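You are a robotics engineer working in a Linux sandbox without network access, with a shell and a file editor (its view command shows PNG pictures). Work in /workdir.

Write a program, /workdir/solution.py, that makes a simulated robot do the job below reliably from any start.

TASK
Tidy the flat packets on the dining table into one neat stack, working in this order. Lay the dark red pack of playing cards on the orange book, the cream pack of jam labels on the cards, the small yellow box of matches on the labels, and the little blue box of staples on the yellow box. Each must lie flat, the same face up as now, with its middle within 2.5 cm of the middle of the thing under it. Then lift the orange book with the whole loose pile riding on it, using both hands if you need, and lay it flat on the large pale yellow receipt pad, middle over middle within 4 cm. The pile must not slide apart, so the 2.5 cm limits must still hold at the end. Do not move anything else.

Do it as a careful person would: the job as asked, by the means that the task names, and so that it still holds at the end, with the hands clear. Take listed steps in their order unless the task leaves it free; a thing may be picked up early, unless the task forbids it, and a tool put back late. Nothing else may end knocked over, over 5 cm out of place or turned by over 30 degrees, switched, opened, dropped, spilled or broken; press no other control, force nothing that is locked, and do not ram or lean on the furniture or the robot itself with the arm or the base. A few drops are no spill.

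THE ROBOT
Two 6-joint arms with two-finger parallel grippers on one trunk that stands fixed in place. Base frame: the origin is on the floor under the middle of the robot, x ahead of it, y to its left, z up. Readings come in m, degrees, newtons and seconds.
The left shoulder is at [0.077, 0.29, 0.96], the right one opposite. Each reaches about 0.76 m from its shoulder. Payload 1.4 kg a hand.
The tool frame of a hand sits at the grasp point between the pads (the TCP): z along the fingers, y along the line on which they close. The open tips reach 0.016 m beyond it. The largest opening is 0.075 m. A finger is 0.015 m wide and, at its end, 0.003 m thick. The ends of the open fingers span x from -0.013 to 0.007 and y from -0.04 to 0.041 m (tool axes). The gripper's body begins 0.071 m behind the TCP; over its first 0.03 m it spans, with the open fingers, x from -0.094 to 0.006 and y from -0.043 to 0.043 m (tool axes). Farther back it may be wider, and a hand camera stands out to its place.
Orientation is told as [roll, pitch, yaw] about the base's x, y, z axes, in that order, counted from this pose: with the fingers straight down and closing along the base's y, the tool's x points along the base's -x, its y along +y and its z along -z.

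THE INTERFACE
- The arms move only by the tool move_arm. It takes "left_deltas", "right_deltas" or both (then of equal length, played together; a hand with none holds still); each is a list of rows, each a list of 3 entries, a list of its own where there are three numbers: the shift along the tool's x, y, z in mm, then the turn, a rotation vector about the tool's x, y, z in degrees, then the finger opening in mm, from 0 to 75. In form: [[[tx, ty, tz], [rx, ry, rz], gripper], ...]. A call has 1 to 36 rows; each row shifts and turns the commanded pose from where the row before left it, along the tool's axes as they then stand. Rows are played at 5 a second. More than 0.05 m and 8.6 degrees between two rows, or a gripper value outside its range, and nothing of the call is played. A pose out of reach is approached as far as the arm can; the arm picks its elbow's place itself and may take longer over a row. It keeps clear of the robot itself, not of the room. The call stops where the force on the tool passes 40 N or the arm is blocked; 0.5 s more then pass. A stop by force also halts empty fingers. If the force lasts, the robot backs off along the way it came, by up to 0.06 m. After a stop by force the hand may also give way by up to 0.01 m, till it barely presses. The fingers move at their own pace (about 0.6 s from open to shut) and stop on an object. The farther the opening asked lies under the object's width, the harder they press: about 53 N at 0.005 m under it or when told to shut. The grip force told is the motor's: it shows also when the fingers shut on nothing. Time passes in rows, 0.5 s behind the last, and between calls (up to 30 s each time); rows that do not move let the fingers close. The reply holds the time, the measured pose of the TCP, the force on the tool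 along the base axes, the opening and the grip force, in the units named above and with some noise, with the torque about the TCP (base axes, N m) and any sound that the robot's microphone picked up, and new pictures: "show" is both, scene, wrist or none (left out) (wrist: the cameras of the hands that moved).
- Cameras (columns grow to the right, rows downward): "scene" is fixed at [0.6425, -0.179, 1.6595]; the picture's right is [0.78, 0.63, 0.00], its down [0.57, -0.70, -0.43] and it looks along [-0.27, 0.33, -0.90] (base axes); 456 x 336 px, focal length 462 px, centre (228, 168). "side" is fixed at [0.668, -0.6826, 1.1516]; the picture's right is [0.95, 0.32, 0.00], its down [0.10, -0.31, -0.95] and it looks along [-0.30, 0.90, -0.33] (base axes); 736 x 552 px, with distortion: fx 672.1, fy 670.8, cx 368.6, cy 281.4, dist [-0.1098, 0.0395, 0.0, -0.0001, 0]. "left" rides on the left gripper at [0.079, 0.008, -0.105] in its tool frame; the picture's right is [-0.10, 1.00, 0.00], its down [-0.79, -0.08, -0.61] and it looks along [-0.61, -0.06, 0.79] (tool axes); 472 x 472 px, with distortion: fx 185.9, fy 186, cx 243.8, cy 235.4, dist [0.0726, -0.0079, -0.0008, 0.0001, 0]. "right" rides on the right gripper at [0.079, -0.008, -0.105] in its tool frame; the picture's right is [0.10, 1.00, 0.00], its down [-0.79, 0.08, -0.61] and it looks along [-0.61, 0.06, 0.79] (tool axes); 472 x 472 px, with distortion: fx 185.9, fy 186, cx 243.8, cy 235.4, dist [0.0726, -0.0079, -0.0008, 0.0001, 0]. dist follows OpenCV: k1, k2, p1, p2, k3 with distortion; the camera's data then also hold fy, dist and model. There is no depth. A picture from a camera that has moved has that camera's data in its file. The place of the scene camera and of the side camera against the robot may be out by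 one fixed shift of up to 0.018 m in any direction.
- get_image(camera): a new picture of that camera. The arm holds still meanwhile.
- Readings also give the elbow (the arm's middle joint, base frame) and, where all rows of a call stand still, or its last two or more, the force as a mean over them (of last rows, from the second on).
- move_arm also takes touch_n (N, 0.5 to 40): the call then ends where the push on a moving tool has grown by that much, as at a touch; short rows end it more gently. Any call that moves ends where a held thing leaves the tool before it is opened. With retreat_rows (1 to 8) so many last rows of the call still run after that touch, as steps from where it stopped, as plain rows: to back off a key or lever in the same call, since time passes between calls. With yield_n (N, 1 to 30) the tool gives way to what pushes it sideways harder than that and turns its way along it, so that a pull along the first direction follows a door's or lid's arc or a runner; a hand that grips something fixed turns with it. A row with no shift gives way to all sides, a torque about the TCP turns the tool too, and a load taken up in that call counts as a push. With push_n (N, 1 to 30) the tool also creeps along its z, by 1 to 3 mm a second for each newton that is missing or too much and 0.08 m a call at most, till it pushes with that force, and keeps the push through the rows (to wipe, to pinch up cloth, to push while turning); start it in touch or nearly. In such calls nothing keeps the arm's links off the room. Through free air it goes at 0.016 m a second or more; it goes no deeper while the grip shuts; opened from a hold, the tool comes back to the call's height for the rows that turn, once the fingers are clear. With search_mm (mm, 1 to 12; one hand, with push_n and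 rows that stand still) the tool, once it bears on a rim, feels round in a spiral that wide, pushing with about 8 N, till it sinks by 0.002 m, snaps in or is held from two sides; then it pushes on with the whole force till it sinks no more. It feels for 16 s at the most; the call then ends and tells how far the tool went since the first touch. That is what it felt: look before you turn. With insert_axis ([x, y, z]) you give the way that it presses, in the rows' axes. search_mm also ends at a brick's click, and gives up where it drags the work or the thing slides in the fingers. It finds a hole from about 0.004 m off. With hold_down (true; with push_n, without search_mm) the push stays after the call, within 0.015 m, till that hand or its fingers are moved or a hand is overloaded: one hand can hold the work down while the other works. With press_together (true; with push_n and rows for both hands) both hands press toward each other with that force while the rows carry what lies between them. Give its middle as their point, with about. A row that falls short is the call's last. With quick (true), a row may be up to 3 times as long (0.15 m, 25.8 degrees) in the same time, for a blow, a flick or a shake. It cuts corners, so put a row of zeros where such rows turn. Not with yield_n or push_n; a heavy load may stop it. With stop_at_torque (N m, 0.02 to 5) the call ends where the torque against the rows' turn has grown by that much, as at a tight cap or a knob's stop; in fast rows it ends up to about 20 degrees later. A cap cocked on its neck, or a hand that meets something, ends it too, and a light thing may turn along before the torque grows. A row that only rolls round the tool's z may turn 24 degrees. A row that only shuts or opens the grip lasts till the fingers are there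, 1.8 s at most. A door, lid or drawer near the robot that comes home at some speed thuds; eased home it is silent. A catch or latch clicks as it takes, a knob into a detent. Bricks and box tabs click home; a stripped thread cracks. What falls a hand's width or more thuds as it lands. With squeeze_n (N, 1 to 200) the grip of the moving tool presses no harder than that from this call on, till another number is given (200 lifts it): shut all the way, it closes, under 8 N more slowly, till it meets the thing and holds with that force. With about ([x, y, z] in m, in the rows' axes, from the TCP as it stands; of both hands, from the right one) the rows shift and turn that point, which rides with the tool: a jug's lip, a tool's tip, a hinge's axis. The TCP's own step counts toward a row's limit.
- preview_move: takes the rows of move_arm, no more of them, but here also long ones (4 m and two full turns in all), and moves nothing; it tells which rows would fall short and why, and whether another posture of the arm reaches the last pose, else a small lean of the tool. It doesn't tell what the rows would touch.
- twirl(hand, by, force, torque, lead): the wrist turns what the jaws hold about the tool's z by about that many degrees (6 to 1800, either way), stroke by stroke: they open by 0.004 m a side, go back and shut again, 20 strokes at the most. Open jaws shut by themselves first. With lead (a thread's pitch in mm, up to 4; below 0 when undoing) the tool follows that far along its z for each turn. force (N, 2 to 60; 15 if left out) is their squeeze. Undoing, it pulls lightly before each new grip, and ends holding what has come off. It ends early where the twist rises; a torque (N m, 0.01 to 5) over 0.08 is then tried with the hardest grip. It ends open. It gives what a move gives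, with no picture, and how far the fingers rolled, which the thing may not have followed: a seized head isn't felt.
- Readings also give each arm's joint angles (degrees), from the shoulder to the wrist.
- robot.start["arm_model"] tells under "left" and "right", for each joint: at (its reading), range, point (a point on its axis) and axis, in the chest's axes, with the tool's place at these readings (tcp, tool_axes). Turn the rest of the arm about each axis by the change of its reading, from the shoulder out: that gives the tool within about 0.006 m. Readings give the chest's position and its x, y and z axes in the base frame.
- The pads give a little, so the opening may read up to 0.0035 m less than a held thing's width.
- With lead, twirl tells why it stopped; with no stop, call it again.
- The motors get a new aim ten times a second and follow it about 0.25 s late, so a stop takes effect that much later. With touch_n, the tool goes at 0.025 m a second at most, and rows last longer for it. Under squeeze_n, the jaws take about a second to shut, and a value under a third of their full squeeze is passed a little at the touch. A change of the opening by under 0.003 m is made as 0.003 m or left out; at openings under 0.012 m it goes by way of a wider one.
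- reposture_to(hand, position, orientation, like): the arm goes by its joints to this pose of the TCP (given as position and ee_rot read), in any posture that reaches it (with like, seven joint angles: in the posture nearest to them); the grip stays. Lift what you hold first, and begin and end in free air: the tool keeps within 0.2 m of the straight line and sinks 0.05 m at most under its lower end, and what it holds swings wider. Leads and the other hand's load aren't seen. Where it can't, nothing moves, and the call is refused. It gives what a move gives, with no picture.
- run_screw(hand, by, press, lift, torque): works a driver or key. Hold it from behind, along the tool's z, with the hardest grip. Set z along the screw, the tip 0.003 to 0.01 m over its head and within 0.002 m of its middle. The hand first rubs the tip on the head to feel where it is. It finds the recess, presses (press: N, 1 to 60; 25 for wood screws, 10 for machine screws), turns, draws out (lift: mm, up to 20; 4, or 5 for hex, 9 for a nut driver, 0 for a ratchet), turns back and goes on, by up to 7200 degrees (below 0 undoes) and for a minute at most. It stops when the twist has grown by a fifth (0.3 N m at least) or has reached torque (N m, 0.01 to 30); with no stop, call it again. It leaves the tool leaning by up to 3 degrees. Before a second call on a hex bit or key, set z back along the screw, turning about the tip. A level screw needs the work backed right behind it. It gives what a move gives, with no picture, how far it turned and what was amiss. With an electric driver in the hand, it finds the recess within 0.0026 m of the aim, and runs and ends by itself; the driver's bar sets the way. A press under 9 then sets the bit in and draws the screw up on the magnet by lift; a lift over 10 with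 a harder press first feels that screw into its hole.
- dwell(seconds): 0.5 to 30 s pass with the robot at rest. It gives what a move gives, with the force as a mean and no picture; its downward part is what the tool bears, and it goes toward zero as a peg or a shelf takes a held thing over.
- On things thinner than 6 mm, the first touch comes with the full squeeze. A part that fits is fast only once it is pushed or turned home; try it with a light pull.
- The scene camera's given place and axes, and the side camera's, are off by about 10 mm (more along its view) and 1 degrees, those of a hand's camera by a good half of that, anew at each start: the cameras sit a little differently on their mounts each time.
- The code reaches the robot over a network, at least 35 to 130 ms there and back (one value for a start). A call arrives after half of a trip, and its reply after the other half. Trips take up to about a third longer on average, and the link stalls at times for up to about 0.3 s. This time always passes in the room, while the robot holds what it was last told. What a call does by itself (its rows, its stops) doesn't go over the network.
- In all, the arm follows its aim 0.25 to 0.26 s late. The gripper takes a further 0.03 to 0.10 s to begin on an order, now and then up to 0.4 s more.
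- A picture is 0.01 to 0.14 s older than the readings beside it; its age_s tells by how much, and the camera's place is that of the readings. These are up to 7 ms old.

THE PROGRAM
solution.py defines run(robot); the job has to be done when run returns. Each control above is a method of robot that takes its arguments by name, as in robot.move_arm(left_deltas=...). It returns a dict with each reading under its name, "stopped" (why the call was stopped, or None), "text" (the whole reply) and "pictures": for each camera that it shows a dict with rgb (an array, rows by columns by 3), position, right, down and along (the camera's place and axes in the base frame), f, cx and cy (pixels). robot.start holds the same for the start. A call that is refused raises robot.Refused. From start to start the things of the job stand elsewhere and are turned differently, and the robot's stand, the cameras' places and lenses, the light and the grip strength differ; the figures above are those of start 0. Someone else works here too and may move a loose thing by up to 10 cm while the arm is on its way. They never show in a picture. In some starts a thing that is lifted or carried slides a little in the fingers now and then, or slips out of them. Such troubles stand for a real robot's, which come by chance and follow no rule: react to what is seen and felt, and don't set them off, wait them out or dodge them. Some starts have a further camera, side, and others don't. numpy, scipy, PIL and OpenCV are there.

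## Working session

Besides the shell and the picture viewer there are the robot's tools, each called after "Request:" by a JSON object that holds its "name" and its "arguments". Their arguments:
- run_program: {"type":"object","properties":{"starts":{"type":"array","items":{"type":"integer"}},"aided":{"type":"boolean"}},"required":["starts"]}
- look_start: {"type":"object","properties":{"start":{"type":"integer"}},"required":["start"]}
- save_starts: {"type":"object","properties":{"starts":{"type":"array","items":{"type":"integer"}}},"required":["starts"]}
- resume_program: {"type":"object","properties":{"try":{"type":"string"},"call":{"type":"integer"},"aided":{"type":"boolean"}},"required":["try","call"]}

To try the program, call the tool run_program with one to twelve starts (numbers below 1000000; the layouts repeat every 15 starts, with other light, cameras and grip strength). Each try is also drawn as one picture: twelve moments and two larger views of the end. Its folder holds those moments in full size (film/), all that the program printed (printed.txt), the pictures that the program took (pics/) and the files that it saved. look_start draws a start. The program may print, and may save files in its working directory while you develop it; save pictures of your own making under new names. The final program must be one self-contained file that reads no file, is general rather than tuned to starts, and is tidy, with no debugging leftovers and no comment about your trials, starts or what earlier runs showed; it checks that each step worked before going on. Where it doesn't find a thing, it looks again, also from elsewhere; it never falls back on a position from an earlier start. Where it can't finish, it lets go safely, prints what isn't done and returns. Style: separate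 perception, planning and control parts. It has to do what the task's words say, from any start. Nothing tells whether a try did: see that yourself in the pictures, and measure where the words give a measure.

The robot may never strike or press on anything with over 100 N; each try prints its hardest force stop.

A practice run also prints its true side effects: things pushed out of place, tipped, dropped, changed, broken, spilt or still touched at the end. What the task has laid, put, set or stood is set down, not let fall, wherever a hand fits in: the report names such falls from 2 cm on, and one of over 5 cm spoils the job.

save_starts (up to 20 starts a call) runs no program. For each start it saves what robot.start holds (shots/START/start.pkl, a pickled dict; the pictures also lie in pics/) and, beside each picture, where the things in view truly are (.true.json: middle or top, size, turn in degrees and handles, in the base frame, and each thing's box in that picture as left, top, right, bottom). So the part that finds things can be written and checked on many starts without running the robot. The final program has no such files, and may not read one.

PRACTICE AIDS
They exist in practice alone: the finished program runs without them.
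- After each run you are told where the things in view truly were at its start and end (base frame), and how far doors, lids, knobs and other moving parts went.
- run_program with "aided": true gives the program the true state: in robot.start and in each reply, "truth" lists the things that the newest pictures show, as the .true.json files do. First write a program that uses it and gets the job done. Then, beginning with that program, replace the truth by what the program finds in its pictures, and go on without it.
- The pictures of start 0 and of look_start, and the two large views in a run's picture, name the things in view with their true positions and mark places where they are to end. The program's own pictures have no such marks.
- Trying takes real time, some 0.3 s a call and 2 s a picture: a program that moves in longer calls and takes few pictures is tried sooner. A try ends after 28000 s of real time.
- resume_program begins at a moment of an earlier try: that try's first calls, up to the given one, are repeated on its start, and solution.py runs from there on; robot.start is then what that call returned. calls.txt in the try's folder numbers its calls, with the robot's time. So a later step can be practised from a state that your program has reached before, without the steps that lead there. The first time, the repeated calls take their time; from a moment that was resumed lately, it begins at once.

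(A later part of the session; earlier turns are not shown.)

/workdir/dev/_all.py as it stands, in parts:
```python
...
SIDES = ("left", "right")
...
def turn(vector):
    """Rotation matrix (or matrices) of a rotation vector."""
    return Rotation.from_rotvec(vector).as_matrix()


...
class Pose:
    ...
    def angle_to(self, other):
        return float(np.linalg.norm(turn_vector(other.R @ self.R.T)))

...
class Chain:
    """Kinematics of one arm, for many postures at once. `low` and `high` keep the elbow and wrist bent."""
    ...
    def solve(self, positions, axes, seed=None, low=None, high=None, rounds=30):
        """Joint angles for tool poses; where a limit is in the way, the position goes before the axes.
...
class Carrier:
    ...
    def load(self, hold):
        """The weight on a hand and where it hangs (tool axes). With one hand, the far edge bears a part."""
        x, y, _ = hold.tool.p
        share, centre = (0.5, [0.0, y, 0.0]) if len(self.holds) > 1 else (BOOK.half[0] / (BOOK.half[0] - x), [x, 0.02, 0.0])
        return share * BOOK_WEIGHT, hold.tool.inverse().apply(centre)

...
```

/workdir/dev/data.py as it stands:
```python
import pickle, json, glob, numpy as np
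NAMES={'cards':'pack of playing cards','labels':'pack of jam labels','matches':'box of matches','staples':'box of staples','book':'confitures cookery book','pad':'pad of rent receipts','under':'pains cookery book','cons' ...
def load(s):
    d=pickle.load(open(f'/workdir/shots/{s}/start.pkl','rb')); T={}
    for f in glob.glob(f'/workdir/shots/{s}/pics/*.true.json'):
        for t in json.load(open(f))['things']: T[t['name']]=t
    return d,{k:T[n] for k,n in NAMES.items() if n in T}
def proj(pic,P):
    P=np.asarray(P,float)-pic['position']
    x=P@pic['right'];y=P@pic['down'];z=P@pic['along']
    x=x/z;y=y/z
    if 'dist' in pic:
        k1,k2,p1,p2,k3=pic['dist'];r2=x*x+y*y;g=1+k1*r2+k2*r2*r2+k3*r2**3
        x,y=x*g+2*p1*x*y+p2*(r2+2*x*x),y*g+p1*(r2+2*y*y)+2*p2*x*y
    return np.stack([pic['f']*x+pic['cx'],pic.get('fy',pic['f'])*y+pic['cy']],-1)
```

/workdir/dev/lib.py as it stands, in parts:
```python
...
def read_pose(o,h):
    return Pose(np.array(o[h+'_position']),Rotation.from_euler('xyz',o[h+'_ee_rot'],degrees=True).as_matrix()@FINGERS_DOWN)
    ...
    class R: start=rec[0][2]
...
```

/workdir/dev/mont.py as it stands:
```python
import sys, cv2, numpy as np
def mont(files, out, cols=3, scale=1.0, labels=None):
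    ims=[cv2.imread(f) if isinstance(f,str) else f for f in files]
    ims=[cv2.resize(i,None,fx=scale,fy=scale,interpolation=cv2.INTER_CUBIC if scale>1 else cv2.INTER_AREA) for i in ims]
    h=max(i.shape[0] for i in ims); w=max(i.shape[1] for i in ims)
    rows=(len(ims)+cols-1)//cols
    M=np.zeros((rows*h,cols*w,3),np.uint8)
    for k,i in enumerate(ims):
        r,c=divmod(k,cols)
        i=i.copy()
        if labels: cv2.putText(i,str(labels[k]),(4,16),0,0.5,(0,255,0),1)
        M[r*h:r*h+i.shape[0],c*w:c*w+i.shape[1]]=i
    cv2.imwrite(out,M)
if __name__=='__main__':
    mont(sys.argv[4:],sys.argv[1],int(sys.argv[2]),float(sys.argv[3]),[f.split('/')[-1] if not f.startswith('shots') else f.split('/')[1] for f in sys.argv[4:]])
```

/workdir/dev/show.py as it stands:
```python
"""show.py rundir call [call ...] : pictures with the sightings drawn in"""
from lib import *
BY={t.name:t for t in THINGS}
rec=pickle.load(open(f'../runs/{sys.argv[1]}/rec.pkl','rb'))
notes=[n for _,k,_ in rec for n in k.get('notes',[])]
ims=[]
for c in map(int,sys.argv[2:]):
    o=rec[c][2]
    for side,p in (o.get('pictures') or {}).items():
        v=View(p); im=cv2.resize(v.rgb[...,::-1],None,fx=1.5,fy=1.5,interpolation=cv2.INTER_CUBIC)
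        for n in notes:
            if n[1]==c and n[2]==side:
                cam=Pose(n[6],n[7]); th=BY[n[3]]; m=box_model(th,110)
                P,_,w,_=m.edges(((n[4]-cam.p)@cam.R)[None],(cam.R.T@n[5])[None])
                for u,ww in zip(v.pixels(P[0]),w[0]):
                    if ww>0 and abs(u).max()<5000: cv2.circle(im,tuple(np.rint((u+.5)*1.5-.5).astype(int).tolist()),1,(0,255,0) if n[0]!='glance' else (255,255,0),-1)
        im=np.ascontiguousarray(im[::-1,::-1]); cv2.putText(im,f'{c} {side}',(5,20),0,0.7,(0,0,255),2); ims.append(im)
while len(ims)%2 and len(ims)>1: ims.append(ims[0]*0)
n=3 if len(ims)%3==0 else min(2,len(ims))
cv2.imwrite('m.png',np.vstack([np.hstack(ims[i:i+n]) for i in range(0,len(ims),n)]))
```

```bash
cd /workdir/dev; cat > cmd.py <<'EOF'
"""cmd.py rundir a b side : commanded against measured joint angles"""
from lib import *
rec=pickle.load(open(f'../runs/{sys.argv[1]}/rec.pkl','rb')); a,b=int(sys.argv[2]),int(sys.argv[3])
for side in sys.argv[4:]:
    ch=Chain(rec[0][2],side); cmd=read_pose(rec[0][2],side)
    for i,(n,k,o) in enumerate(rec[1:b+1],1):
        rows=k.get(side+'_deltas') or []; ps=[]
        for r in rows:
            cmd=cmd*Pose(np.array(r[0])/1000,turn(np.radians(r[1]))); ps.append(cmd)
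        rd=read_pose(o,side); q=np.radians(o[side+'_joint angles'])[ch.moving]
        sol=lambda p: np.degrees(ch.solve(p.p[None],p.R[None],q,ch.limits[0]-.3,ch.limits[1]+.3)[0][0]).round(1)
        if i>=a:
            print(i,side[0],len(rows),'cmd',cmd.p,sol(cmd),'read',rd.p,sol(rd),'q',np.degrees(q).round(1),o[side+'_ft_force'],o[side+'_opening'],(o['stopped'] or '')[:30],'SHORT' if 'out of reach' in o['text'] else '')
            if '-v' in os.environ.get('V',''):
                for p in ps: print('      ',p.p,sol(p))
        if rows and (o['stopped'] or 'out of reach' in o['text']): cmd=rd
EOF
sed -i 's/^from lib import \*/from lib import *\nimport os/' cmd.py; mv cmd.py cmds.py
OMP_NUM_THREADS=1 python3 cmds.py 018_start14 284 306 left right| cut -c1-260;  V=-v OMP_NUM_THREADS=1 python3 cmds.py 018_start14 301 304 left | cut -c1-200; OMP_NUM_THREADS=1 python3 show.py 018_start14 241 279 286 317
```

```text
284 l 3 cmd [ 0.448 -0.037  0.861] [ 27.6  52.8 124.5 -81.9  61.2  92.4] read [ 0.448 -0.035  0.866] [ 27.3  52.  124.9 -82.   60.9  91.8] q [ 27.3  52.  124.9 -81.9  60.9  91.8] [-2.6, 2.1, 4.0] 0.0537  
285 l 3 cmd [ 0.458 -0.055  0.856] [ 29.9  55.  120.4 -80.3  65.4  93. ] read [ 0.46  -0.054  0.862] [ 29.6  54.3 120.5 -80.2  65.3  92.5] q [ 29.6  54.3 120.4 -80.3  65.3  92.5] [-2.2, 2.1, 2.5] 0.0537  
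286 l 1 cmd [ 0.458 -0.055  0.856] [ 29.9  55.  120.4 -80.3  65.4  93. ] read [ 0.46  -0.054  0.861] [ 29.6  54.4 120.5 -80.3  65.3  92.5] q [ 29.6  54.4 120.4 -80.3  65.3  92.5] [-1.1, 1.8, 2.3] 0.0537  
287 l 2 cmd [ 0.46  -0.063  0.855] [ 30.8  55.7 118.8 -79.6  66.2  93.1] read [ 0.462 -0.061  0.86 ] [ 30.5  55.1 118.9 -79.7  66.2  92.5] q [ 30.5  55.  119.  -79.6  66.2  92.5] [-1.4, 1.5, 1.5] 0.0537  
288 l 1 cmd [ 0.462 -0.066  0.854] [ 31.   56.1 117.8 -78.9  66.5  93.1] read [ 0.465 -0.065  0.859] [ 30.7  55.6 117.7 -78.9  66.3  92.6] q [ 30.7  55.5 117.7 -78.8  66.3  92.5] [-2.6, 1.5, 2.2] 0.0537  
289 l 1 cmd [ 0.464 -0.07   0.854] [ 31.2  56.5 116.8 -78.3  66.7  93.2] read [ 0.466 -0.069  0.859] [ 31.1  55.8 116.8 -78.1  66.8  92.6] q [ 31.1  55.8 116.7 -78.1  66.7  92.5] [-1.8, 2.5, 1.6] 0.0537  
290 l 1 cmd [ 0.467 -0.072  0.853] [ 31.4  56.9 115.7 -77.7  66.9  93.2] read [ 0.469 -0.071  0.859] [ 31.1  56.2 115.9 -77.7  66.8  92.6] q [ 31.1  56.2 115.8 -77.6  66.8  92.5] [-4.3, 3.6, 4.1] 0.0537  
291 l 1 cmd [ 0.469 -0.076  0.853] [ 31.6  57.3 114.7 -77.   67.1  93.2] read [ 0.472 -0.075  0.858] [ 31.4  56.8 114.6 -77.   67.1  92.5] q [ 31.4  56.7 114.6 -76.9  67.1  92.5] [-3.8, 4.4, 5.1] 0.0537  
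292 l 1 cmd [ 0.471 -0.079  0.853] [ 31.9  57.6 113.6 -76.4  67.3  93.3] read [ 0.473 -0.077  0.858] [ 31.6  56.9 114.  -76.5  67.3  92.5] q [ 31.6  56.9 113.9 -76.5  67.2  92.5] [-4.0, 3.9, 4.9] 0.0537  
293 l 1 cmd [ 0.474 -0.082  0.853] [ 32.1  58.  112.6 -75.7  67.6  93.3] read [ 0.476 -0.081  0.857] [ 31.8  57.4 112.8 -75.8  67.5  92.6] q [ 31.8  57.3 112.8 -75.7  67.5  92.6] [-1.6, 3.1, 2.8] 0.0537  
294 l 1 cmd [ 0.475 -0.084  0.852] [ 32.2  58.2 111.9 -75.3  67.7  93.3] read [ 0.477 -0.082  0.858] [ 31.9  57.6 112.1 -75.5  67.6  93. ] q [ 31.9  57.6 112.  -75.4  67.5  93. ] [-2.0, 0.9, 1.4] 0.0537  
295 l 1 cmd [ 0.476 -0.087  0.852] [ 32.4  58.5 111.3 -75.   67.9  93.3] read [ 0.478 -0.085  0.858] [ 32.1  57.8 111.4 -75.   67.8  92.9] q [ 32.1  57.9 111.3 -75.   67.8  93. ] [-3.6, 2.5, 4.1] 0.0537  
296 l 1 cmd [ 0.478 -0.089  0.851] [ 32.5  58.9 110.6 -74.6  68.   93.4] read [ 0.479 -0.087  0.856] [ 32.3  58.3 110.8 -74.7  67.8  92.9] q [ 32.3  58.3 110.8 -74.7  67.8  93. ] [-4.1, 3.7, 3.6] 0.0537  
297 l 1 cmd [ 0.479 -0.09   0.852] [ 32.6  58.9 110.  -74.   68.1  93.4] read [ 0.48  -0.088  0.855] [ 32.3  58.4 110.4 -74.3  67.8  93. ] q [ 32.4  58.4 110.4 -74.2  67.8  93. ] [-3.5, 2.8, 3.4] 0.0537  
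298 l 1 cmd [ 0.481 -0.092  0.853] [ 32.7  59.  109.3 -73.5  68.3  93.4] read [ 0.481 -0.091  0.855] [ 32.5  58.6 109.6 -73.6  67.9  93.1] q [ 32.5  58.6 109.5 -73.4  67.8  93. ] [-4.3, 3.3, 2.2] 0.0537  
299 l 1 cmd [ 0.481 -0.092  0.853] [ 32.7  59.  109.3 -73.5  68.3  93.4] read [ 0.482 -0.091  0.856] [ 32.6  58.7 109.5 -73.7  68.2  93.5] q [ 32.6  58.7 109.4 -73.7  68.1  93.6] [-2.9, 2.1, 1.8] 0.036  
300 l 1 cmd [ 0.481 -0.092  0.853] [ 32.7  59.  109.3 -73.5  68.3  93.4] read [ 0.482 -0.091  0.856] [ 32.6  58.8 109.5 -73.9  68.2  93.6] q [ 32.6  58.7 109.4 -73.7  68.1  93.6] [-3.1, 1.5, 2.0] 0.036  
301 l 10 cmd [ 0.487 -0.097  0.919] [ 32.7  56.3 107.8 -81.9  68.   92.9] read [ 0.483 -0.092  0.859] [ 32.6  58.5 109.5 -74.   68.4  93. ] q [ 32.6  58.5 109.3 -73.9  68.3  93. ] [-1.6, 1.7, -4.4] 0.036  
302 l 6 cmd [ 0.485 -0.092  0.926] [ 32.   57.5 107.2 -87.   66.3  90.9] read [ 0.48  -0.09   0.853] [ 32.2  59.7 109.3 -75.2  66.9  92.8] q [ 32.3  59.7 109.3 -75.1  66.9  92.8] [0.2, -0.8, -2.0] 0.036 stopped in row 6 (left hand):  
303 l 12 cmd [ 0.485 -0.091  0.935] [ 31.5  56.2 107.3 -87.   64.6  87.7] read [ 0.482 -0.088  0.872] [ 32.1  59.4 109.5 -80.5  67.2  89.8] q [ 32.   59.4 109.5 -80.5  67.1  89.9] [-1.0, -1.2, -6.3] 0.036  SHORT
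304 l 9 cmd [ 0.484 -0.089  0.954] [ 31.3  53.7 108.1 -87.   64.3  88.3] read [ 0.483 -0.089  0.884] [ 32.   58.2 109.4 -81.1  66.8  89. ] q [ 32.   58.2 109.4 -81.   66.8  88.9] [0.9, -1.1, -9.2] 0.036  SHORT
305 l 6 cmd [ 0.484 -0.089  0.95 ] [ 31.3  54.3 107.9 -87.   64.2  88.2] read [ 0.484 -0.089  0.898] [ 31.8  57.3 109.2 -82.1  66.2  88.2] q [ 31.8  57.3 109.2 -82.2  66.3  88.2] [-0.2, -0.4, -8.2] 0.036  SHORT
306 l 1 cmd [ 0.484 -0.089  0.898] [ 31.8  57.3 109.2 -82.1  66.2  88.2] read [ 0.484 -0.089  0.898] [ 31.8  57.3 109.2 -82.1  66.2  88.2] q [ 31.8  57.3 109.2 -82.2  66.3  88.2] [-0.1, 0.1, -9.1] 0.036  
284 r 0 cmd [ 0.513 -0.218  0.85 ] [-11.5  64.  102.2 -73.    8.   90.3] read [ 0.508 -0.214  0.831] [-11.1  65.6 102.5 -68.6   8.4  87.8] q [-11.2  65.7 102.5 -68.9   8.3  88. ] [-4.8, 0.6, -3.8] 0.036  
285 r 0 cmd [ 0.513 -0.218  0.85 ] [-11.5  64.  102.2 -73.    8.   90.3] read [ 0.508 -0.214  0.831] [-11.1  65.8 102.4 -69.3   8.4  88.4] q [-11.2  65.7 102.5 -68.9   8.3  88. ] [-2.7, 0.5, -2.4] 0.036  
286 r 0 cmd [ 0.513 -0.218  0.85 ] [-11.5  64.  102.2 -73.    8.   90.3] read [ 0.508 -0.214  0.831] [-11.1  65.8 102.4 -69.1   8.3  88.3] q [-11.2  65.7 102.5 -68.9   8.3  88. ] [-4.0, 0.8, -4.1] 0.036  
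287 r 0 cmd [ 0.513 -0.218  0.85 ] [-11.5  64.  102.2 -73.    8.   90.3] read [ 0.508 -0.214  0.831] [-11.1  65.8 102.4 -69.1   8.3  88.3] q [-11.2  65.7 102.5 -68.9   8.3  88. ] [-3.4, 1.2, -3.8] 0.036  
288 r 0 cmd [ 0.513 -0.218  0.85 ] [-11.5  64.  102.2 -73.    8.   90.3] read [ 0.508 -0.214  0.831] [-11.1  65.8 102.4 -69.1   8.3  88.3] q [-11.2  65.7 102.5 -68.9   8.3  88. ] [-4.0, 0.8, -3.6] 0.036  
289 r 0 cmd [ 0.513 -0.218  0.85 ] [-11.5  64.  102.2 -73.    8.   90.3] read [ 0.508 -0.214  0.831] [-11.1  65.8 102.4 -69.1   8.3  88.3] q [-11.2  65.7 102.4 -68.9   8.3  88. ] [-2.9, 1.2, -4.0] 0.036  
290 r 0 cmd [ 0.513 -0.218  0.85 ] [-11.5  64.  102.2 -73.    8.   90.3] read [ 0.508 -0.214  0.831] [-11.1  65.8 102.4 -69.1   8.3  88.3] q [-11.2  65.7 102.4 -68.9   8.3  88. ] [-3.5, 1.3, -3.0] 0.036  
291 r 0 cmd [ 0.513 -0.218  0.85 ] [-11.5  64.  102.2 -73.    8.   90.3] read [ 0.508 -0.214  0.831] [-11.1  65.8 102.3 -69.1   8.3  88.3] q [-11.2  65.7 102.4 -68.9   8.3  88. ] [-3.9, -0.1, -3.6] 0.036  
292 r 0 cmd [ 0.513 -0.218  0.85 ] [-11.5  64.  102.2 -73.    8.   90.3] read [ 0.508 -0.214  0.831] [-11.1  65.9 102.3 -69.1   8.3  88.3] q [-11.2  65.7 102.4 -68.9   8.3  88. ] [-3.4, 0.4, -3.9] 0.036  
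293 r 0 cmd [ 0.513 -0.218  0.85 ] [-11.5  64.  102.2 -73.    8.   90.3] read [ 0.508 -0.214  0.831] [-11.1  65.9 102.3 -69.1   8.3  88.3] q [-11.2  65.7 102.4 -68.9   8.3  88. ] [-4.0, 1.8, -3.4] 0.036  
294 r 0 cmd [ 0.513 -0.218  0.85 ] [-11.5  64.  102.2 -73.    8.   90.3] read [ 0.508 -0.214  0.831] [-11.1  65.9 102.3 -69.1   8.3  88.3] q [-11.2  65.7 102.4 -68.9   8.3  88. ] [-4.0, 1.5, -3.4] 0.036  
295 r 0 cmd [ 0.513 -0.218  0.85 ] [-11.5  64.  102.2 -73.    8.   90.3] read [ 0.508 -0.214  0.831] [-11.1  65.9 102.3 -69.1   8.3  88.3] q [-11.2  65.7 102.4 -68.9   8.3  88. ] [-3.2, -0.2, -4.3] 0.036  
296 r 0 cmd [ 0.513 -0.218  0.85 ] [-11.5  64.  102.2 -73.    8.   90.3] read [ 0.508 -0.214  0.831] [-11.1  65.9 102.3 -69.1   8.3  88.3] q [-11.2  65.7 102.4 -68.9   8.3  88. ] [-3.8, 1.0, -3.3] 0.036  
297 r 0 cmd [ 0.513 -0.218  0.85 ] [-11.5  64.  102.2 -73.    8.   90.3] read [ 0.508 -0.214  0.831] [-11.1  65.9 102.3 -69.1   8.3  88.3] q [-11.2  65.8 102.4 -68.9   8.3  88. ] [-3.3, 1.5, -4.1] 0.036  
298 r 0 cmd [ 0.513 -0.218  0.85 ] [-11.5  64.  102.2 -73.    8.   90.3] read [ 0.508 -0.214  0.831] [-11.1  65.9 102.3 -69.1   8.3  88.3] q [-11.2  65.8 102.4 -68.9   8.3  88. ] [-3.5, 1.2, -4.4] 0.036  
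299 r 0 cmd [ 0.513 -0.218  0.85 ] [-11.5  64.  102.2 -73.    8.   90.3] read [ 0.508 -0.215  0.83 ] [-11.2  65.9 102.3 -69.1   8.2  87.9] q [-11.2  65.8 102.4 -68.9   8.3  87.7] [-2.0, 1.5, -4.2] 0.036  
300 r 0 cmd [ 0.513 -0.218  0.85 ] [-11.5  64.  102.2 -73.    8.   90.3] read [ 0.508 -0.215  0.83 ] [-11.2  65.9 102.3 -69.1   8.2  87.9] q [-11.2  65.8 102.4 -68.9   8.3  87.8] [-3.1, 0.5, -4.5] 0.036  
301 r 10 cmd [ 0.515 -0.218  0.846] [-11.5  64.5 101.9 -74.4   8.7  86.7] read [ 0.508 -0.215  0.829] [-11.3  66.2 102.2 -70.2   8.3  88.2] q [-11.3  66.1 102.3 -70.    8.3  88.1] [-2.5, 0.9, -2.5] 0.036  
302 r 6 cmd [ 0.514 -0.217  0.862] [-11.4  61.4 105.  -79.2  10.6  85.7] read [ 0.501 -0.214  0.828] [-11.4  65.  105.5 -70.8   9.4  86.6] q [-11.4  64.9 105.6 -70.9   9.4  86.6] [0.0, -0.8, -3.4] 0.036 stopped in row 6 (left hand):  
303 r 12 cmd [ 0.515 -0.216  0.878] [-11.4  58.9 106.7 -82.7  11.5  84.5] read [ 0.505 -0.214  0.849] [-11.2  62.7 106.2 -77.    9.8  87.3] q [-11.2  62.5 106.3 -76.9   9.8  87.2] [3.3, -1.3, -13.4] 0.036  SHORT
304 r 9 cmd [ 0.514 -0.216  0.899] [-11.3  54.3 108.9 -79.3  11.9  82.9] read [ 0.506 -0.216  0.863] [-11.4  60.6 107.  -78.7   9.9  87.8] q [-11.4  60.5 107.1 -78.7  10.   87.7] [0.4, -1.1, -7.8] 0.036  SHORT
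305 r 6 cmd [ 0.514 -0.216  0.895] [-11.3  55.1 108.6 -79.7  11.9  82.9] read [ 0.507 -0.215  0.878] [-11.4  57.8 108.3 -78.8  10.5  86.6] q [-11.4  57.8 108.2 -78.8  10.4  86.6] [1.9, -1.4, -4.9] 0.036  SHORT
306 r 1 cmd [ 0.507 -0.215  0.878] [-11.4  57.8 108.3 -78.8  10.5  86.6] read [ 0.507 -0.215  0.878] [-11.4  57.8 108.3 -78.8  10.5  86.5] q [-11.4  57.8 108.2 -78.8  10.4  86.6] [1.9, 0.0, -5.8] 0.036  
301 l 10 cmd [ 0.487 -0.097  0.919] [ 32.7  56.3 107.8 -81.9  68.   92.9] read [ 0.483 -0.092  0.859] [ 32.6  58.5 109.5 -74.   68.4  93. ] q [ 32.6  58.5 109.3 -73.9  68.3  93. ] [-1.6, 1.7, -4.4] 0.
       [ 0.482 -0.093  0.86 ] [ 32.7  58.7 109.2 -74.4  68.2  93.3]
       [ 0.483 -0.094  0.866] [ 32.7  58.4 109.  -75.2  68.2  93.3]
       [ 0.484 -0.094  0.873] [ 32.7  58.2 108.9 -76.   68.2  93.2]
       [ 0.485 -0.095  0.879] [ 32.7  57.9 108.7 -76.9  68.1  93.2]
       [ 0.486 -0.095  0.886] [ 32.7  57.6 108.5 -77.7  68.1  93.1]
       [ 0.486 -0.096  0.892] [ 32.7  57.4 108.4 -78.5  68.1  93.1]
       [ 0.487 -0.096  0.899] [ 32.7  57.1 108.2 -79.4  68.1  93. ]
       [ 0.487 -0.097  0.906] [ 32.7  56.8 108.1 -80.2  68.   93. ]
       [ 0.487 -0.097  0.912] [ 32.7  56.5 107.9 -81.   68.   92.9]
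       [ 0.487 -0.097  0.919] [ 32.7  56.3 107.8 -81.9  68.   92.9]
302 l 6 cmd [ 0.485 -0.092  0.926] [ 32.   57.5 107.2 -87.   66.3  90.9] read [ 0.48  -0.09   0.853] [ 32.2  59.7 109.3 -75.2  66.9  92.8] q [ 32.3  59.7 109.3 -75.1  66.9  92.8] [0.2, -0.8, -2.0] 0.0
       [ 0.487 -0.096  0.92 ] [ 32.6  56.5 107.7 -82.8  67.7  92.5]
       [ 0.487 -0.095  0.921] [ 32.5  56.7 107.7 -83.8  67.5  92.2]
       [ 0.486 -0.095  0.923] [ 32.4  56.9 107.6 -84.7  67.2  91.9]
       [ 0.486 -0.094  0.924] [ 32.2  57.2 107.5 -85.6  66.9  91.6]
       [ 0.486 -0.093  0.925] [ 32.1  57.4 107.4 -86.5  66.6  91.3]
       [ 0.485 -0.092  0.926] [ 32.   57.5 107.2 -87.   66.3  90.9]
303 l 12 cmd [ 0.485 -0.091  0.935] [ 31.5  56.2 107.3 -87.   64.6  87.7] read [ 0.482 -0.088  0.872] [ 32.1  59.4 109.5 -80.5  67.2  89.8] q [ 32.   59.4 109.5 -80.5  67.1  89.9] [-1.0, -1.2, -6.3] 0
       [ 0.481 -0.09   0.863] [ 32.2  59.2 109.3 -77.1  66.9  92.5]
       [ 0.482 -0.09   0.874] [ 32.2  58.8 109.2 -78.9  66.8  92.1]
       [ 0.482 -0.091  0.885] [ 32.1  58.4 109.1 -80.7  66.6  91.7]
       [ 0.483 -0.091  0.896] [ 32.1  58.1 108.8 -82.3  66.5  91.4]
       [ 0.484 -0.091  0.906] [ 32.   57.8 108.4 -84.   66.4  91. ]
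       [ 0.485 -0.092  0.917] [ 32.   57.5 107.9 -85.5  66.2  90.7]
       [ 0.485 -0.092  0.928] [ 31.9  57.2 107.3 -87.   66.   90.4]
       [ 0.485 -0.092  0.929] [ 31.8  57.  107.3 -87.   65.7  89.8]
       [ 0.485 -0.092  0.931] [ 31.8  56.8 107.3 -87.   65.5  89.3]
       [ 0.485 -0.091  0.932] [ 31.7  56.6 107.3 -87.   65.2  88.8]
       [ 0.485 -0.091  0.934] [ 31.6  56.4 107.3 -87.   64.9  88.2]
       [ 0.485 -0.091  0.935] [ 31.5  56.2 107.3 -87.   64.6  87.7]
304 l 9 cmd [ 0.484 -0.089  0.954] [ 31.3  53.7 108.1 -87.   64.3  88.3] read [ 0.483 -0.089  0.884] [ 32.   58.2 109.4 -81.1  66.8  89. ] q [ 32.   58.2 109.4 -81.   66.8  88.9] [0.9, -1.1, -9.2] 0.0
       [ 0.482 -0.089  0.883] [ 32.   58.7 109.4 -81.8  66.8  89.4]
       [ 0.483 -0.089  0.894] [ 31.9  58.  109.2 -82.9  66.3  89.1]
       [ 0.483 -0.089  0.906] [ 31.8  57.3 108.9 -84.   65.9  88.7]
       [ 0.484 -0.09   0.917] [ 31.7  56.7 108.6 -85.1  65.4  88.4]
       [ 0.484 -0.09   0.929] [ 31.6  56.1 108.1 -86.1  65.   88.1]
       [ 0.485 -0.09   0.94 ] [ 31.4  55.6 107.5 -87.   64.5  87.8]
       [ 0.485 -0.09   0.945] [ 31.4  55.  107.7 -87.   64.4  88. ]
       [ 0.484 -0.089  0.949] [ 31.4  54.3 107.9 -87.   64.4  88.2]
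       [ 0.484 -0.089  0.954] [ 31.3  53.7 108.1 -87.   64.3  88.3]
```

View /workdir/dev/m.png

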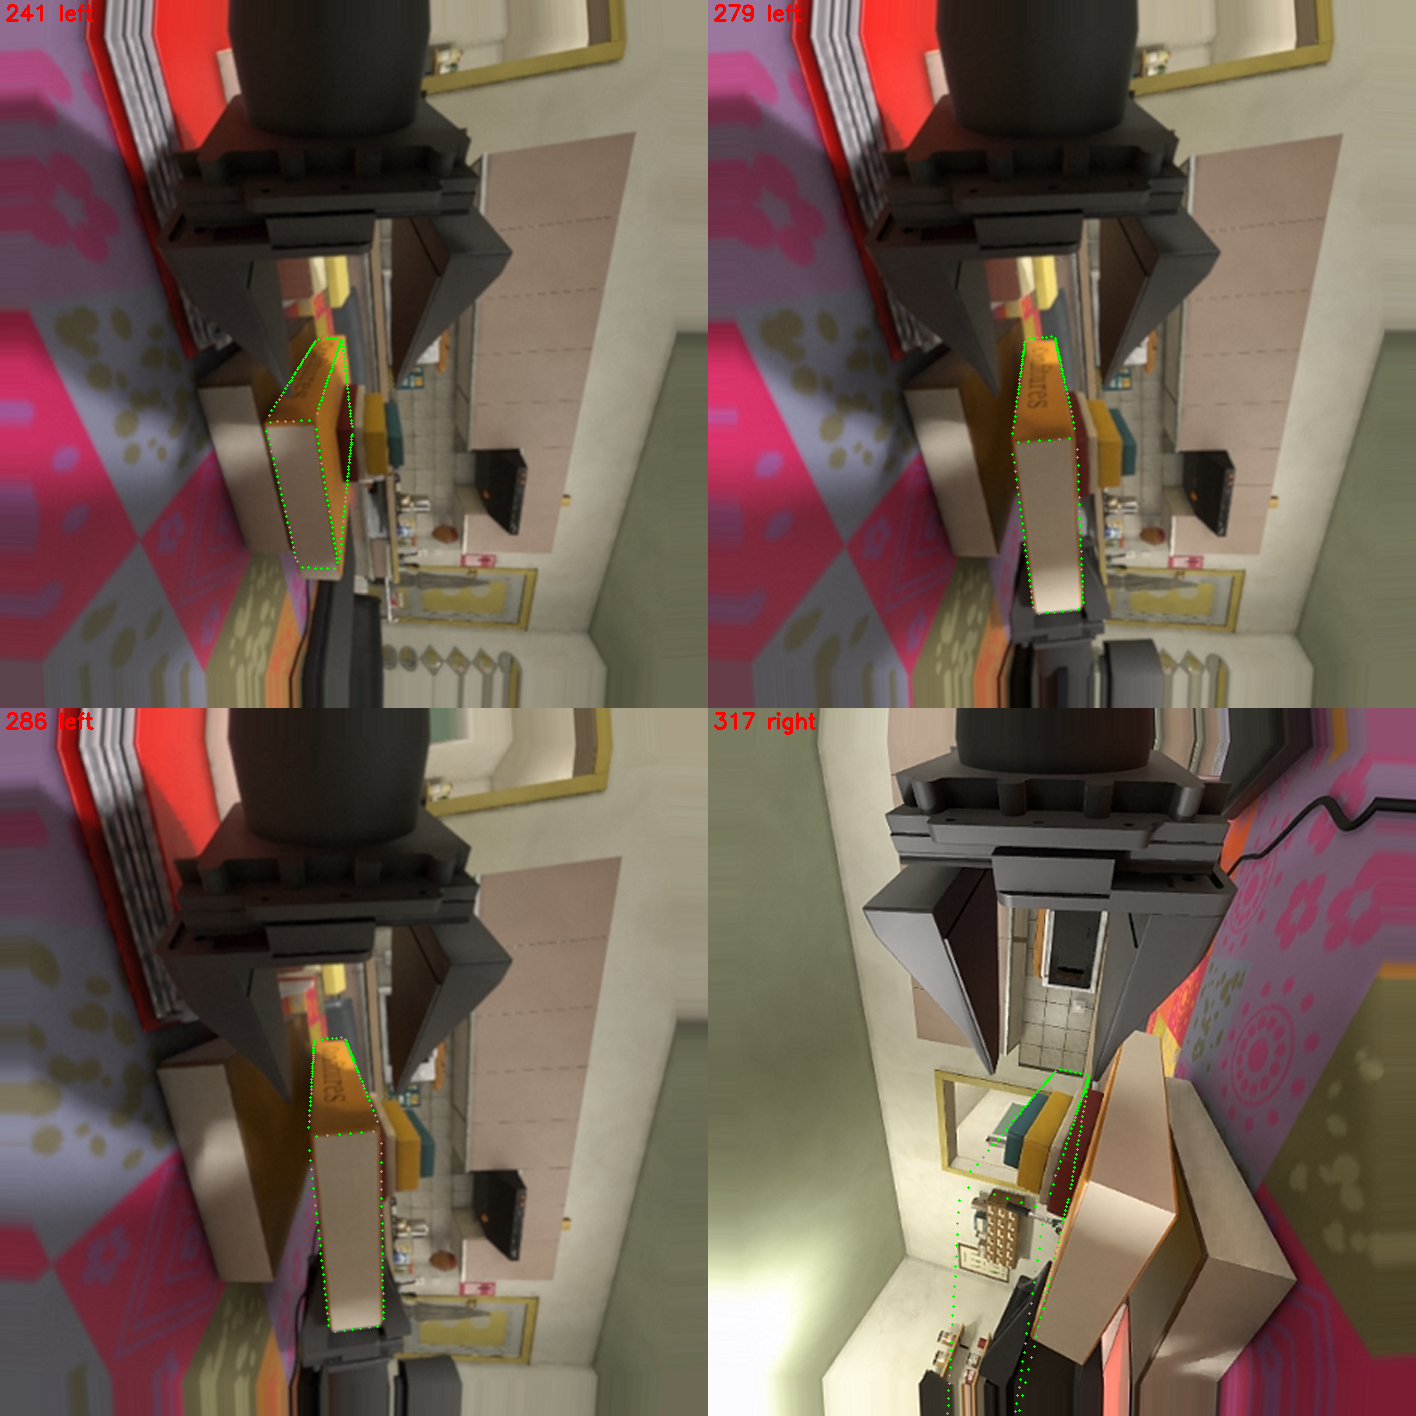

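```bash
cd /workdir/dev; cat > leads.py <<'EOF'
from lib import *
import os
for run in sys.argv[1:]:
    rec=pickle.load(open(f'../runs/{run}/rec.pkl','rb')); out=[]
    for side in SIDES:
        ch=Chain(rec[0][2],side); cmd=read_pose(rec[0][2],side); best=[]
        for i,(n,k,o) in enumerate(rec[1:-1],1):
            rows=k.get(side+'_deltas') or []
            for r in rows: cmd=cmd*Pose(np.array(r[0])/1000,turn(np.radians(r[1])))
            rd=read_pose(o,side); q=np.radians(o[side+'_joint angles'])[ch.moving]
            d=np.linalg.norm(cmd.p-rd.p)
            if rows and d>0.03 and abs(o[side+'_opening']-0.036)<0.004:
                sol=np.degrees(ch.solve(cmd.p[None],cmd.R[None],q,ch.limits[0]-.3,ch.limits[1]+.3)[0][0]-q)
                best.append((i,round(d*1000),round(math.degrees(cmd.angle_to(rd))),sol.round().astype(int).tolist(),'STOP' if o['stopped'] else '', len(rows)))
            if rows and (o['stopped'] or 'out of reach' in o['text']): cmd=rd
        if os.environ.get('V'):
            for b in best: print('   ',side,b)
        print(run,side,max(best,key=lambda b:b[1],default=None),max(best,key=lambda b:abs(b[3][3]),default=None))
EOF
OMP_NUM_THREADS=1 python3 leads.py 012_start16 012_start22 012_start3 012_start8 013_start12 013_start32 013_start4 013_start51 013_start54 013_start14 018_start14;  V=1 OMP_NUM_THREADS=1 python3 leads.py 018_start5 018_start55; grep -l blocked ../runs/*/log.txt; grep -h "blocked" ../runs/*/log.txt | cut -c1-200
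```

```text
012_start16 left (276, 42, 11, [0, -1, -2, -6, 0, -1], '', 10) (276, 42, 11, [0, -1, -2, -6, 0, -1], '', 10)
012_start16 right (267, 54, 13, [0, -6, -2, -3, 0, -1], '', 4) (286, 39, 10, [0, -2, -2, -6, -1, -2], '', 3)
012_start22 left (238, 44, 10, [0, -2, -2, -6, 1, 0], '', 10) (238, 44, 10, [0, -2, -2, -6, 1, 0], '', 10)
012_start22 right (229, 57, 14, [0, -5, -2, -7, -2, 0], '', 5) (221, 45, 14, [0, -4, -2, -8, -1, -1], '', 10)
012_start3 left (281, 54, 11, [0, -3, -1, -7, 0, -1], '', 10) (281, 54, 11, [0, -3, -1, -7, 0, -1], '', 10)
012_start3 right (273, 46, 12, [0, -4, -1, -6, -1, 0], '', 2) (268, 44, 12, [0, -4, -2, -7, -1, 1], '', 7)
012_start8 left (299, 61, 12, [0, -2, -2, -7, 0, -1], '', 10) (299, 61, 12, [0, -2, -2, -7, 0, -1], '', 10)
012_start8 right (291, 45, 11, [0, -4, -1, -7, -1, 1], '', 2) (282, 32, 9, [0, -3, -1, -8, 0, 2], '', 3)
013_start12 left (247, 40, 10, [0, -2, -2, -6, 1, -1], '', 10) (247, 40, 10, [0, -2, -2, -6, 1, -1], '', 10)
013_start12 right (235, 49, 12, [0, -4, -2, -6, -1, 1], '', 2) (238, 46, 12, [0, -4, -2, -8, -1, 2], '', 2)
013_start32 left (267, 46, 10, [0, -2, -1, -7, 0, 0], '', 10) (267, 46, 10, [0, -2, -1, -7, 0, 0], '', 10)
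013_start32 right (257, 63, 15, [0, -5, -3, -7, -1, 0], '', 6) (251, 54, 14, [0, -4, -1, -9, -1, 1], '', 2)
013_start4 left (227, 48, 11, [0, -2, -2, -7, 0, -1], '', 10) (227, 48, 11, [0, -2, -2, -7, 0, -1], '', 10)
013_start4 right (219, 46, 12, [0, -4, -1, -7, 0, 1], '', 7) (214, 37, 11, [0, -3, -2, -8, -1, 1], '', 2)
013_start51 left (240, 45, 11, [0, -2, -2, -7, 0, 0], '', 10) (240, 45, 11, [0, -2, -2, -7, 0, 0], '', 10)
013_start51 right (226, 49, 12, [0, -4, -2, -8, -1, 2], '', 3) (226, 49, 12, [0, -4, -2, -8, -1, 2], '', 3)
013_start54 left (329, 63, 11, [0, -3, -2, -8, -1, 4], '', 26) (329, 63, 11, [0, -3, -2, -8, -1, 4], '', 26)
013_start54 right (317, 56, 13, [0, -5, -1, -7, 3, 0], '', 14) (340, 46, 12, [0, -1, -1, -9, 1, -1], '', 1)
013_start14 left None None
013_start14 right None None
018_start14 left (302, 74, 17, [0, -2, -2, -12, -1, -2], 'STOP', 6) (302, 74, 17, [0, -2, -2, -12, -1, -2], 'STOP', 6)
018_start14 right (302, 37, 13, [0, -3, -1, -8, 1, -1], 'STOP', 6) (302, 37, 13, [0, -3, -1, -8, 1, -1], 'STOP', 6)
    left (288, 49, 11, [0, -2, -2, -6, 0, -1], '', 10)
    left (289, 48, 12, [0, -2, -1, -8, 0, -1], '', 7)
    left (290, 48, 12, [0, -2, -1, -8, 0, -1], '', 1)
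    left (291, 60, 13, [0, -3, -2, -7, 0, -1], '', 5)
    left (292, 59, 12, [0, -3, -2, -6, 0, 0], '', 7)
    left (294, 50, 11, [0, -2, -2, -7, 0, 0], '', 7)
    left (295, 37, 9, [0, -1, -2, -6, 0, 0], '', 7)
    left (296, 31, 8, [0, -1, -2, -5, 0, 0], '', 7)
018_start5 left (291, 60, 13, [0, -3, -2, -7, 0, -1], '', 5) (289, 48, 12, [0, -2, -1, -8, 0, -1], '', 7)
    right (291, 35, 9, [0, -3, -1, -4, -1, -1], '', 5)
    right (292, 34, 8, [0, -3, -1, -1, -1, -2], '', 7)
    right (293, 34, 8, [0, -3, -1, -1, -1, -2], '', 1)
    right (294, 32, 8, [0, -3, -1, -3, -1, -2], '', 7)
    right (298, 35, 9, [0, -2, -1, -5, -1, -2], '', 7)
    right (299, 39, 9, [0, -1, -1, -5, -1, -2], '', 6)
    right (301, 39, 9, [0, -1, -1, -5, -1, -2], '', 1)
    right (302, 39, 10, [0, -1, -1, -6, -1, -2], '', 3)
    right (303, 40, 10, [0, -1, -1, -6, -1, -2], '', 2)
    right (304, 39, 10, [0, -1, -1, -6, -1, -2], '', 2)
    right (305, 37, 10, [0, -1, -1, -6, -1, -2], '', 1)
    right (306, 37, 10, [0, -1, -1, -6, -1, -2], '', 1)
018_start5 right (303, 40, 10, [0, -1, -1, -6, -1, -2], '', 2) (302, 39, 10, [0, -1, -1, -6, -1, -2], '', 3)
    left (267, 48, 10, [0, -3, -1, -5, -1, -1], '', 10)
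    left (268, 45, 11, [0, -3, -1, -5, -1, -3], '', 6)
    left (269, 45, 11, [0, -3, -1, -5, -1, -3], '', 1)
    left (270, 50, 10, [0, -3, -1, -6, -1, -1], '', 6)
    left (271, 53, 11, [0, -2, -2, -6, 0, 0], '', 6)
    left (273, 44, 9, [0, -2, -1, -6, 0, 0], '', 6)
    left (274, 34, 8, [0, -2, -1, -5, 0, 0], '', 7)
018_start55 left (271, 53, 11, [0, -2, -2, -6, 0, 0], '', 6) (270, 50, 10, [0, -3, -1, -6, -1, -1], '', 6)
    right (276, 33, 8, [1, -1, -2, -6, 0, 1], '', 7)
    right (277, 39, 8, [1, -2, -2, -6, -1, 1], '', 6)
    right (278, 45, 9, [1, -2, -1, -6, -1, 1], '', 6)
    right (280, 45, 9, [1, -2, -1, -6, -1, 1], '', 1)
    right (281, 44, 9, [1, -2, -1, -8, -1, 2], '', 2)
    right (282, 42, 9, [1, -1, -2, -7, -1, 1], '', 2)
    right (283, 45, 10, [1, -1, -2, -8, -1, 1], '', 2)
    right (284, 42, 10, [1, -1, -2, -7, -1, 1], '', 1)
    right (285, 42, 10, [1, -1, -2, -7, -1, 1], '', 1)
018_start55 right (278, 45, 9, [1, -2, -1, -6, -1, 1], '', 6) (281, 44, 9, [1, -2, -1, -8, -1, 2], '', 2)
../runs/018_start14/log.txt
[302] persist a move was stopped in row 6 (left hand): the arm was blocked (hand on something outside); the commanded pose is now the measured one
```

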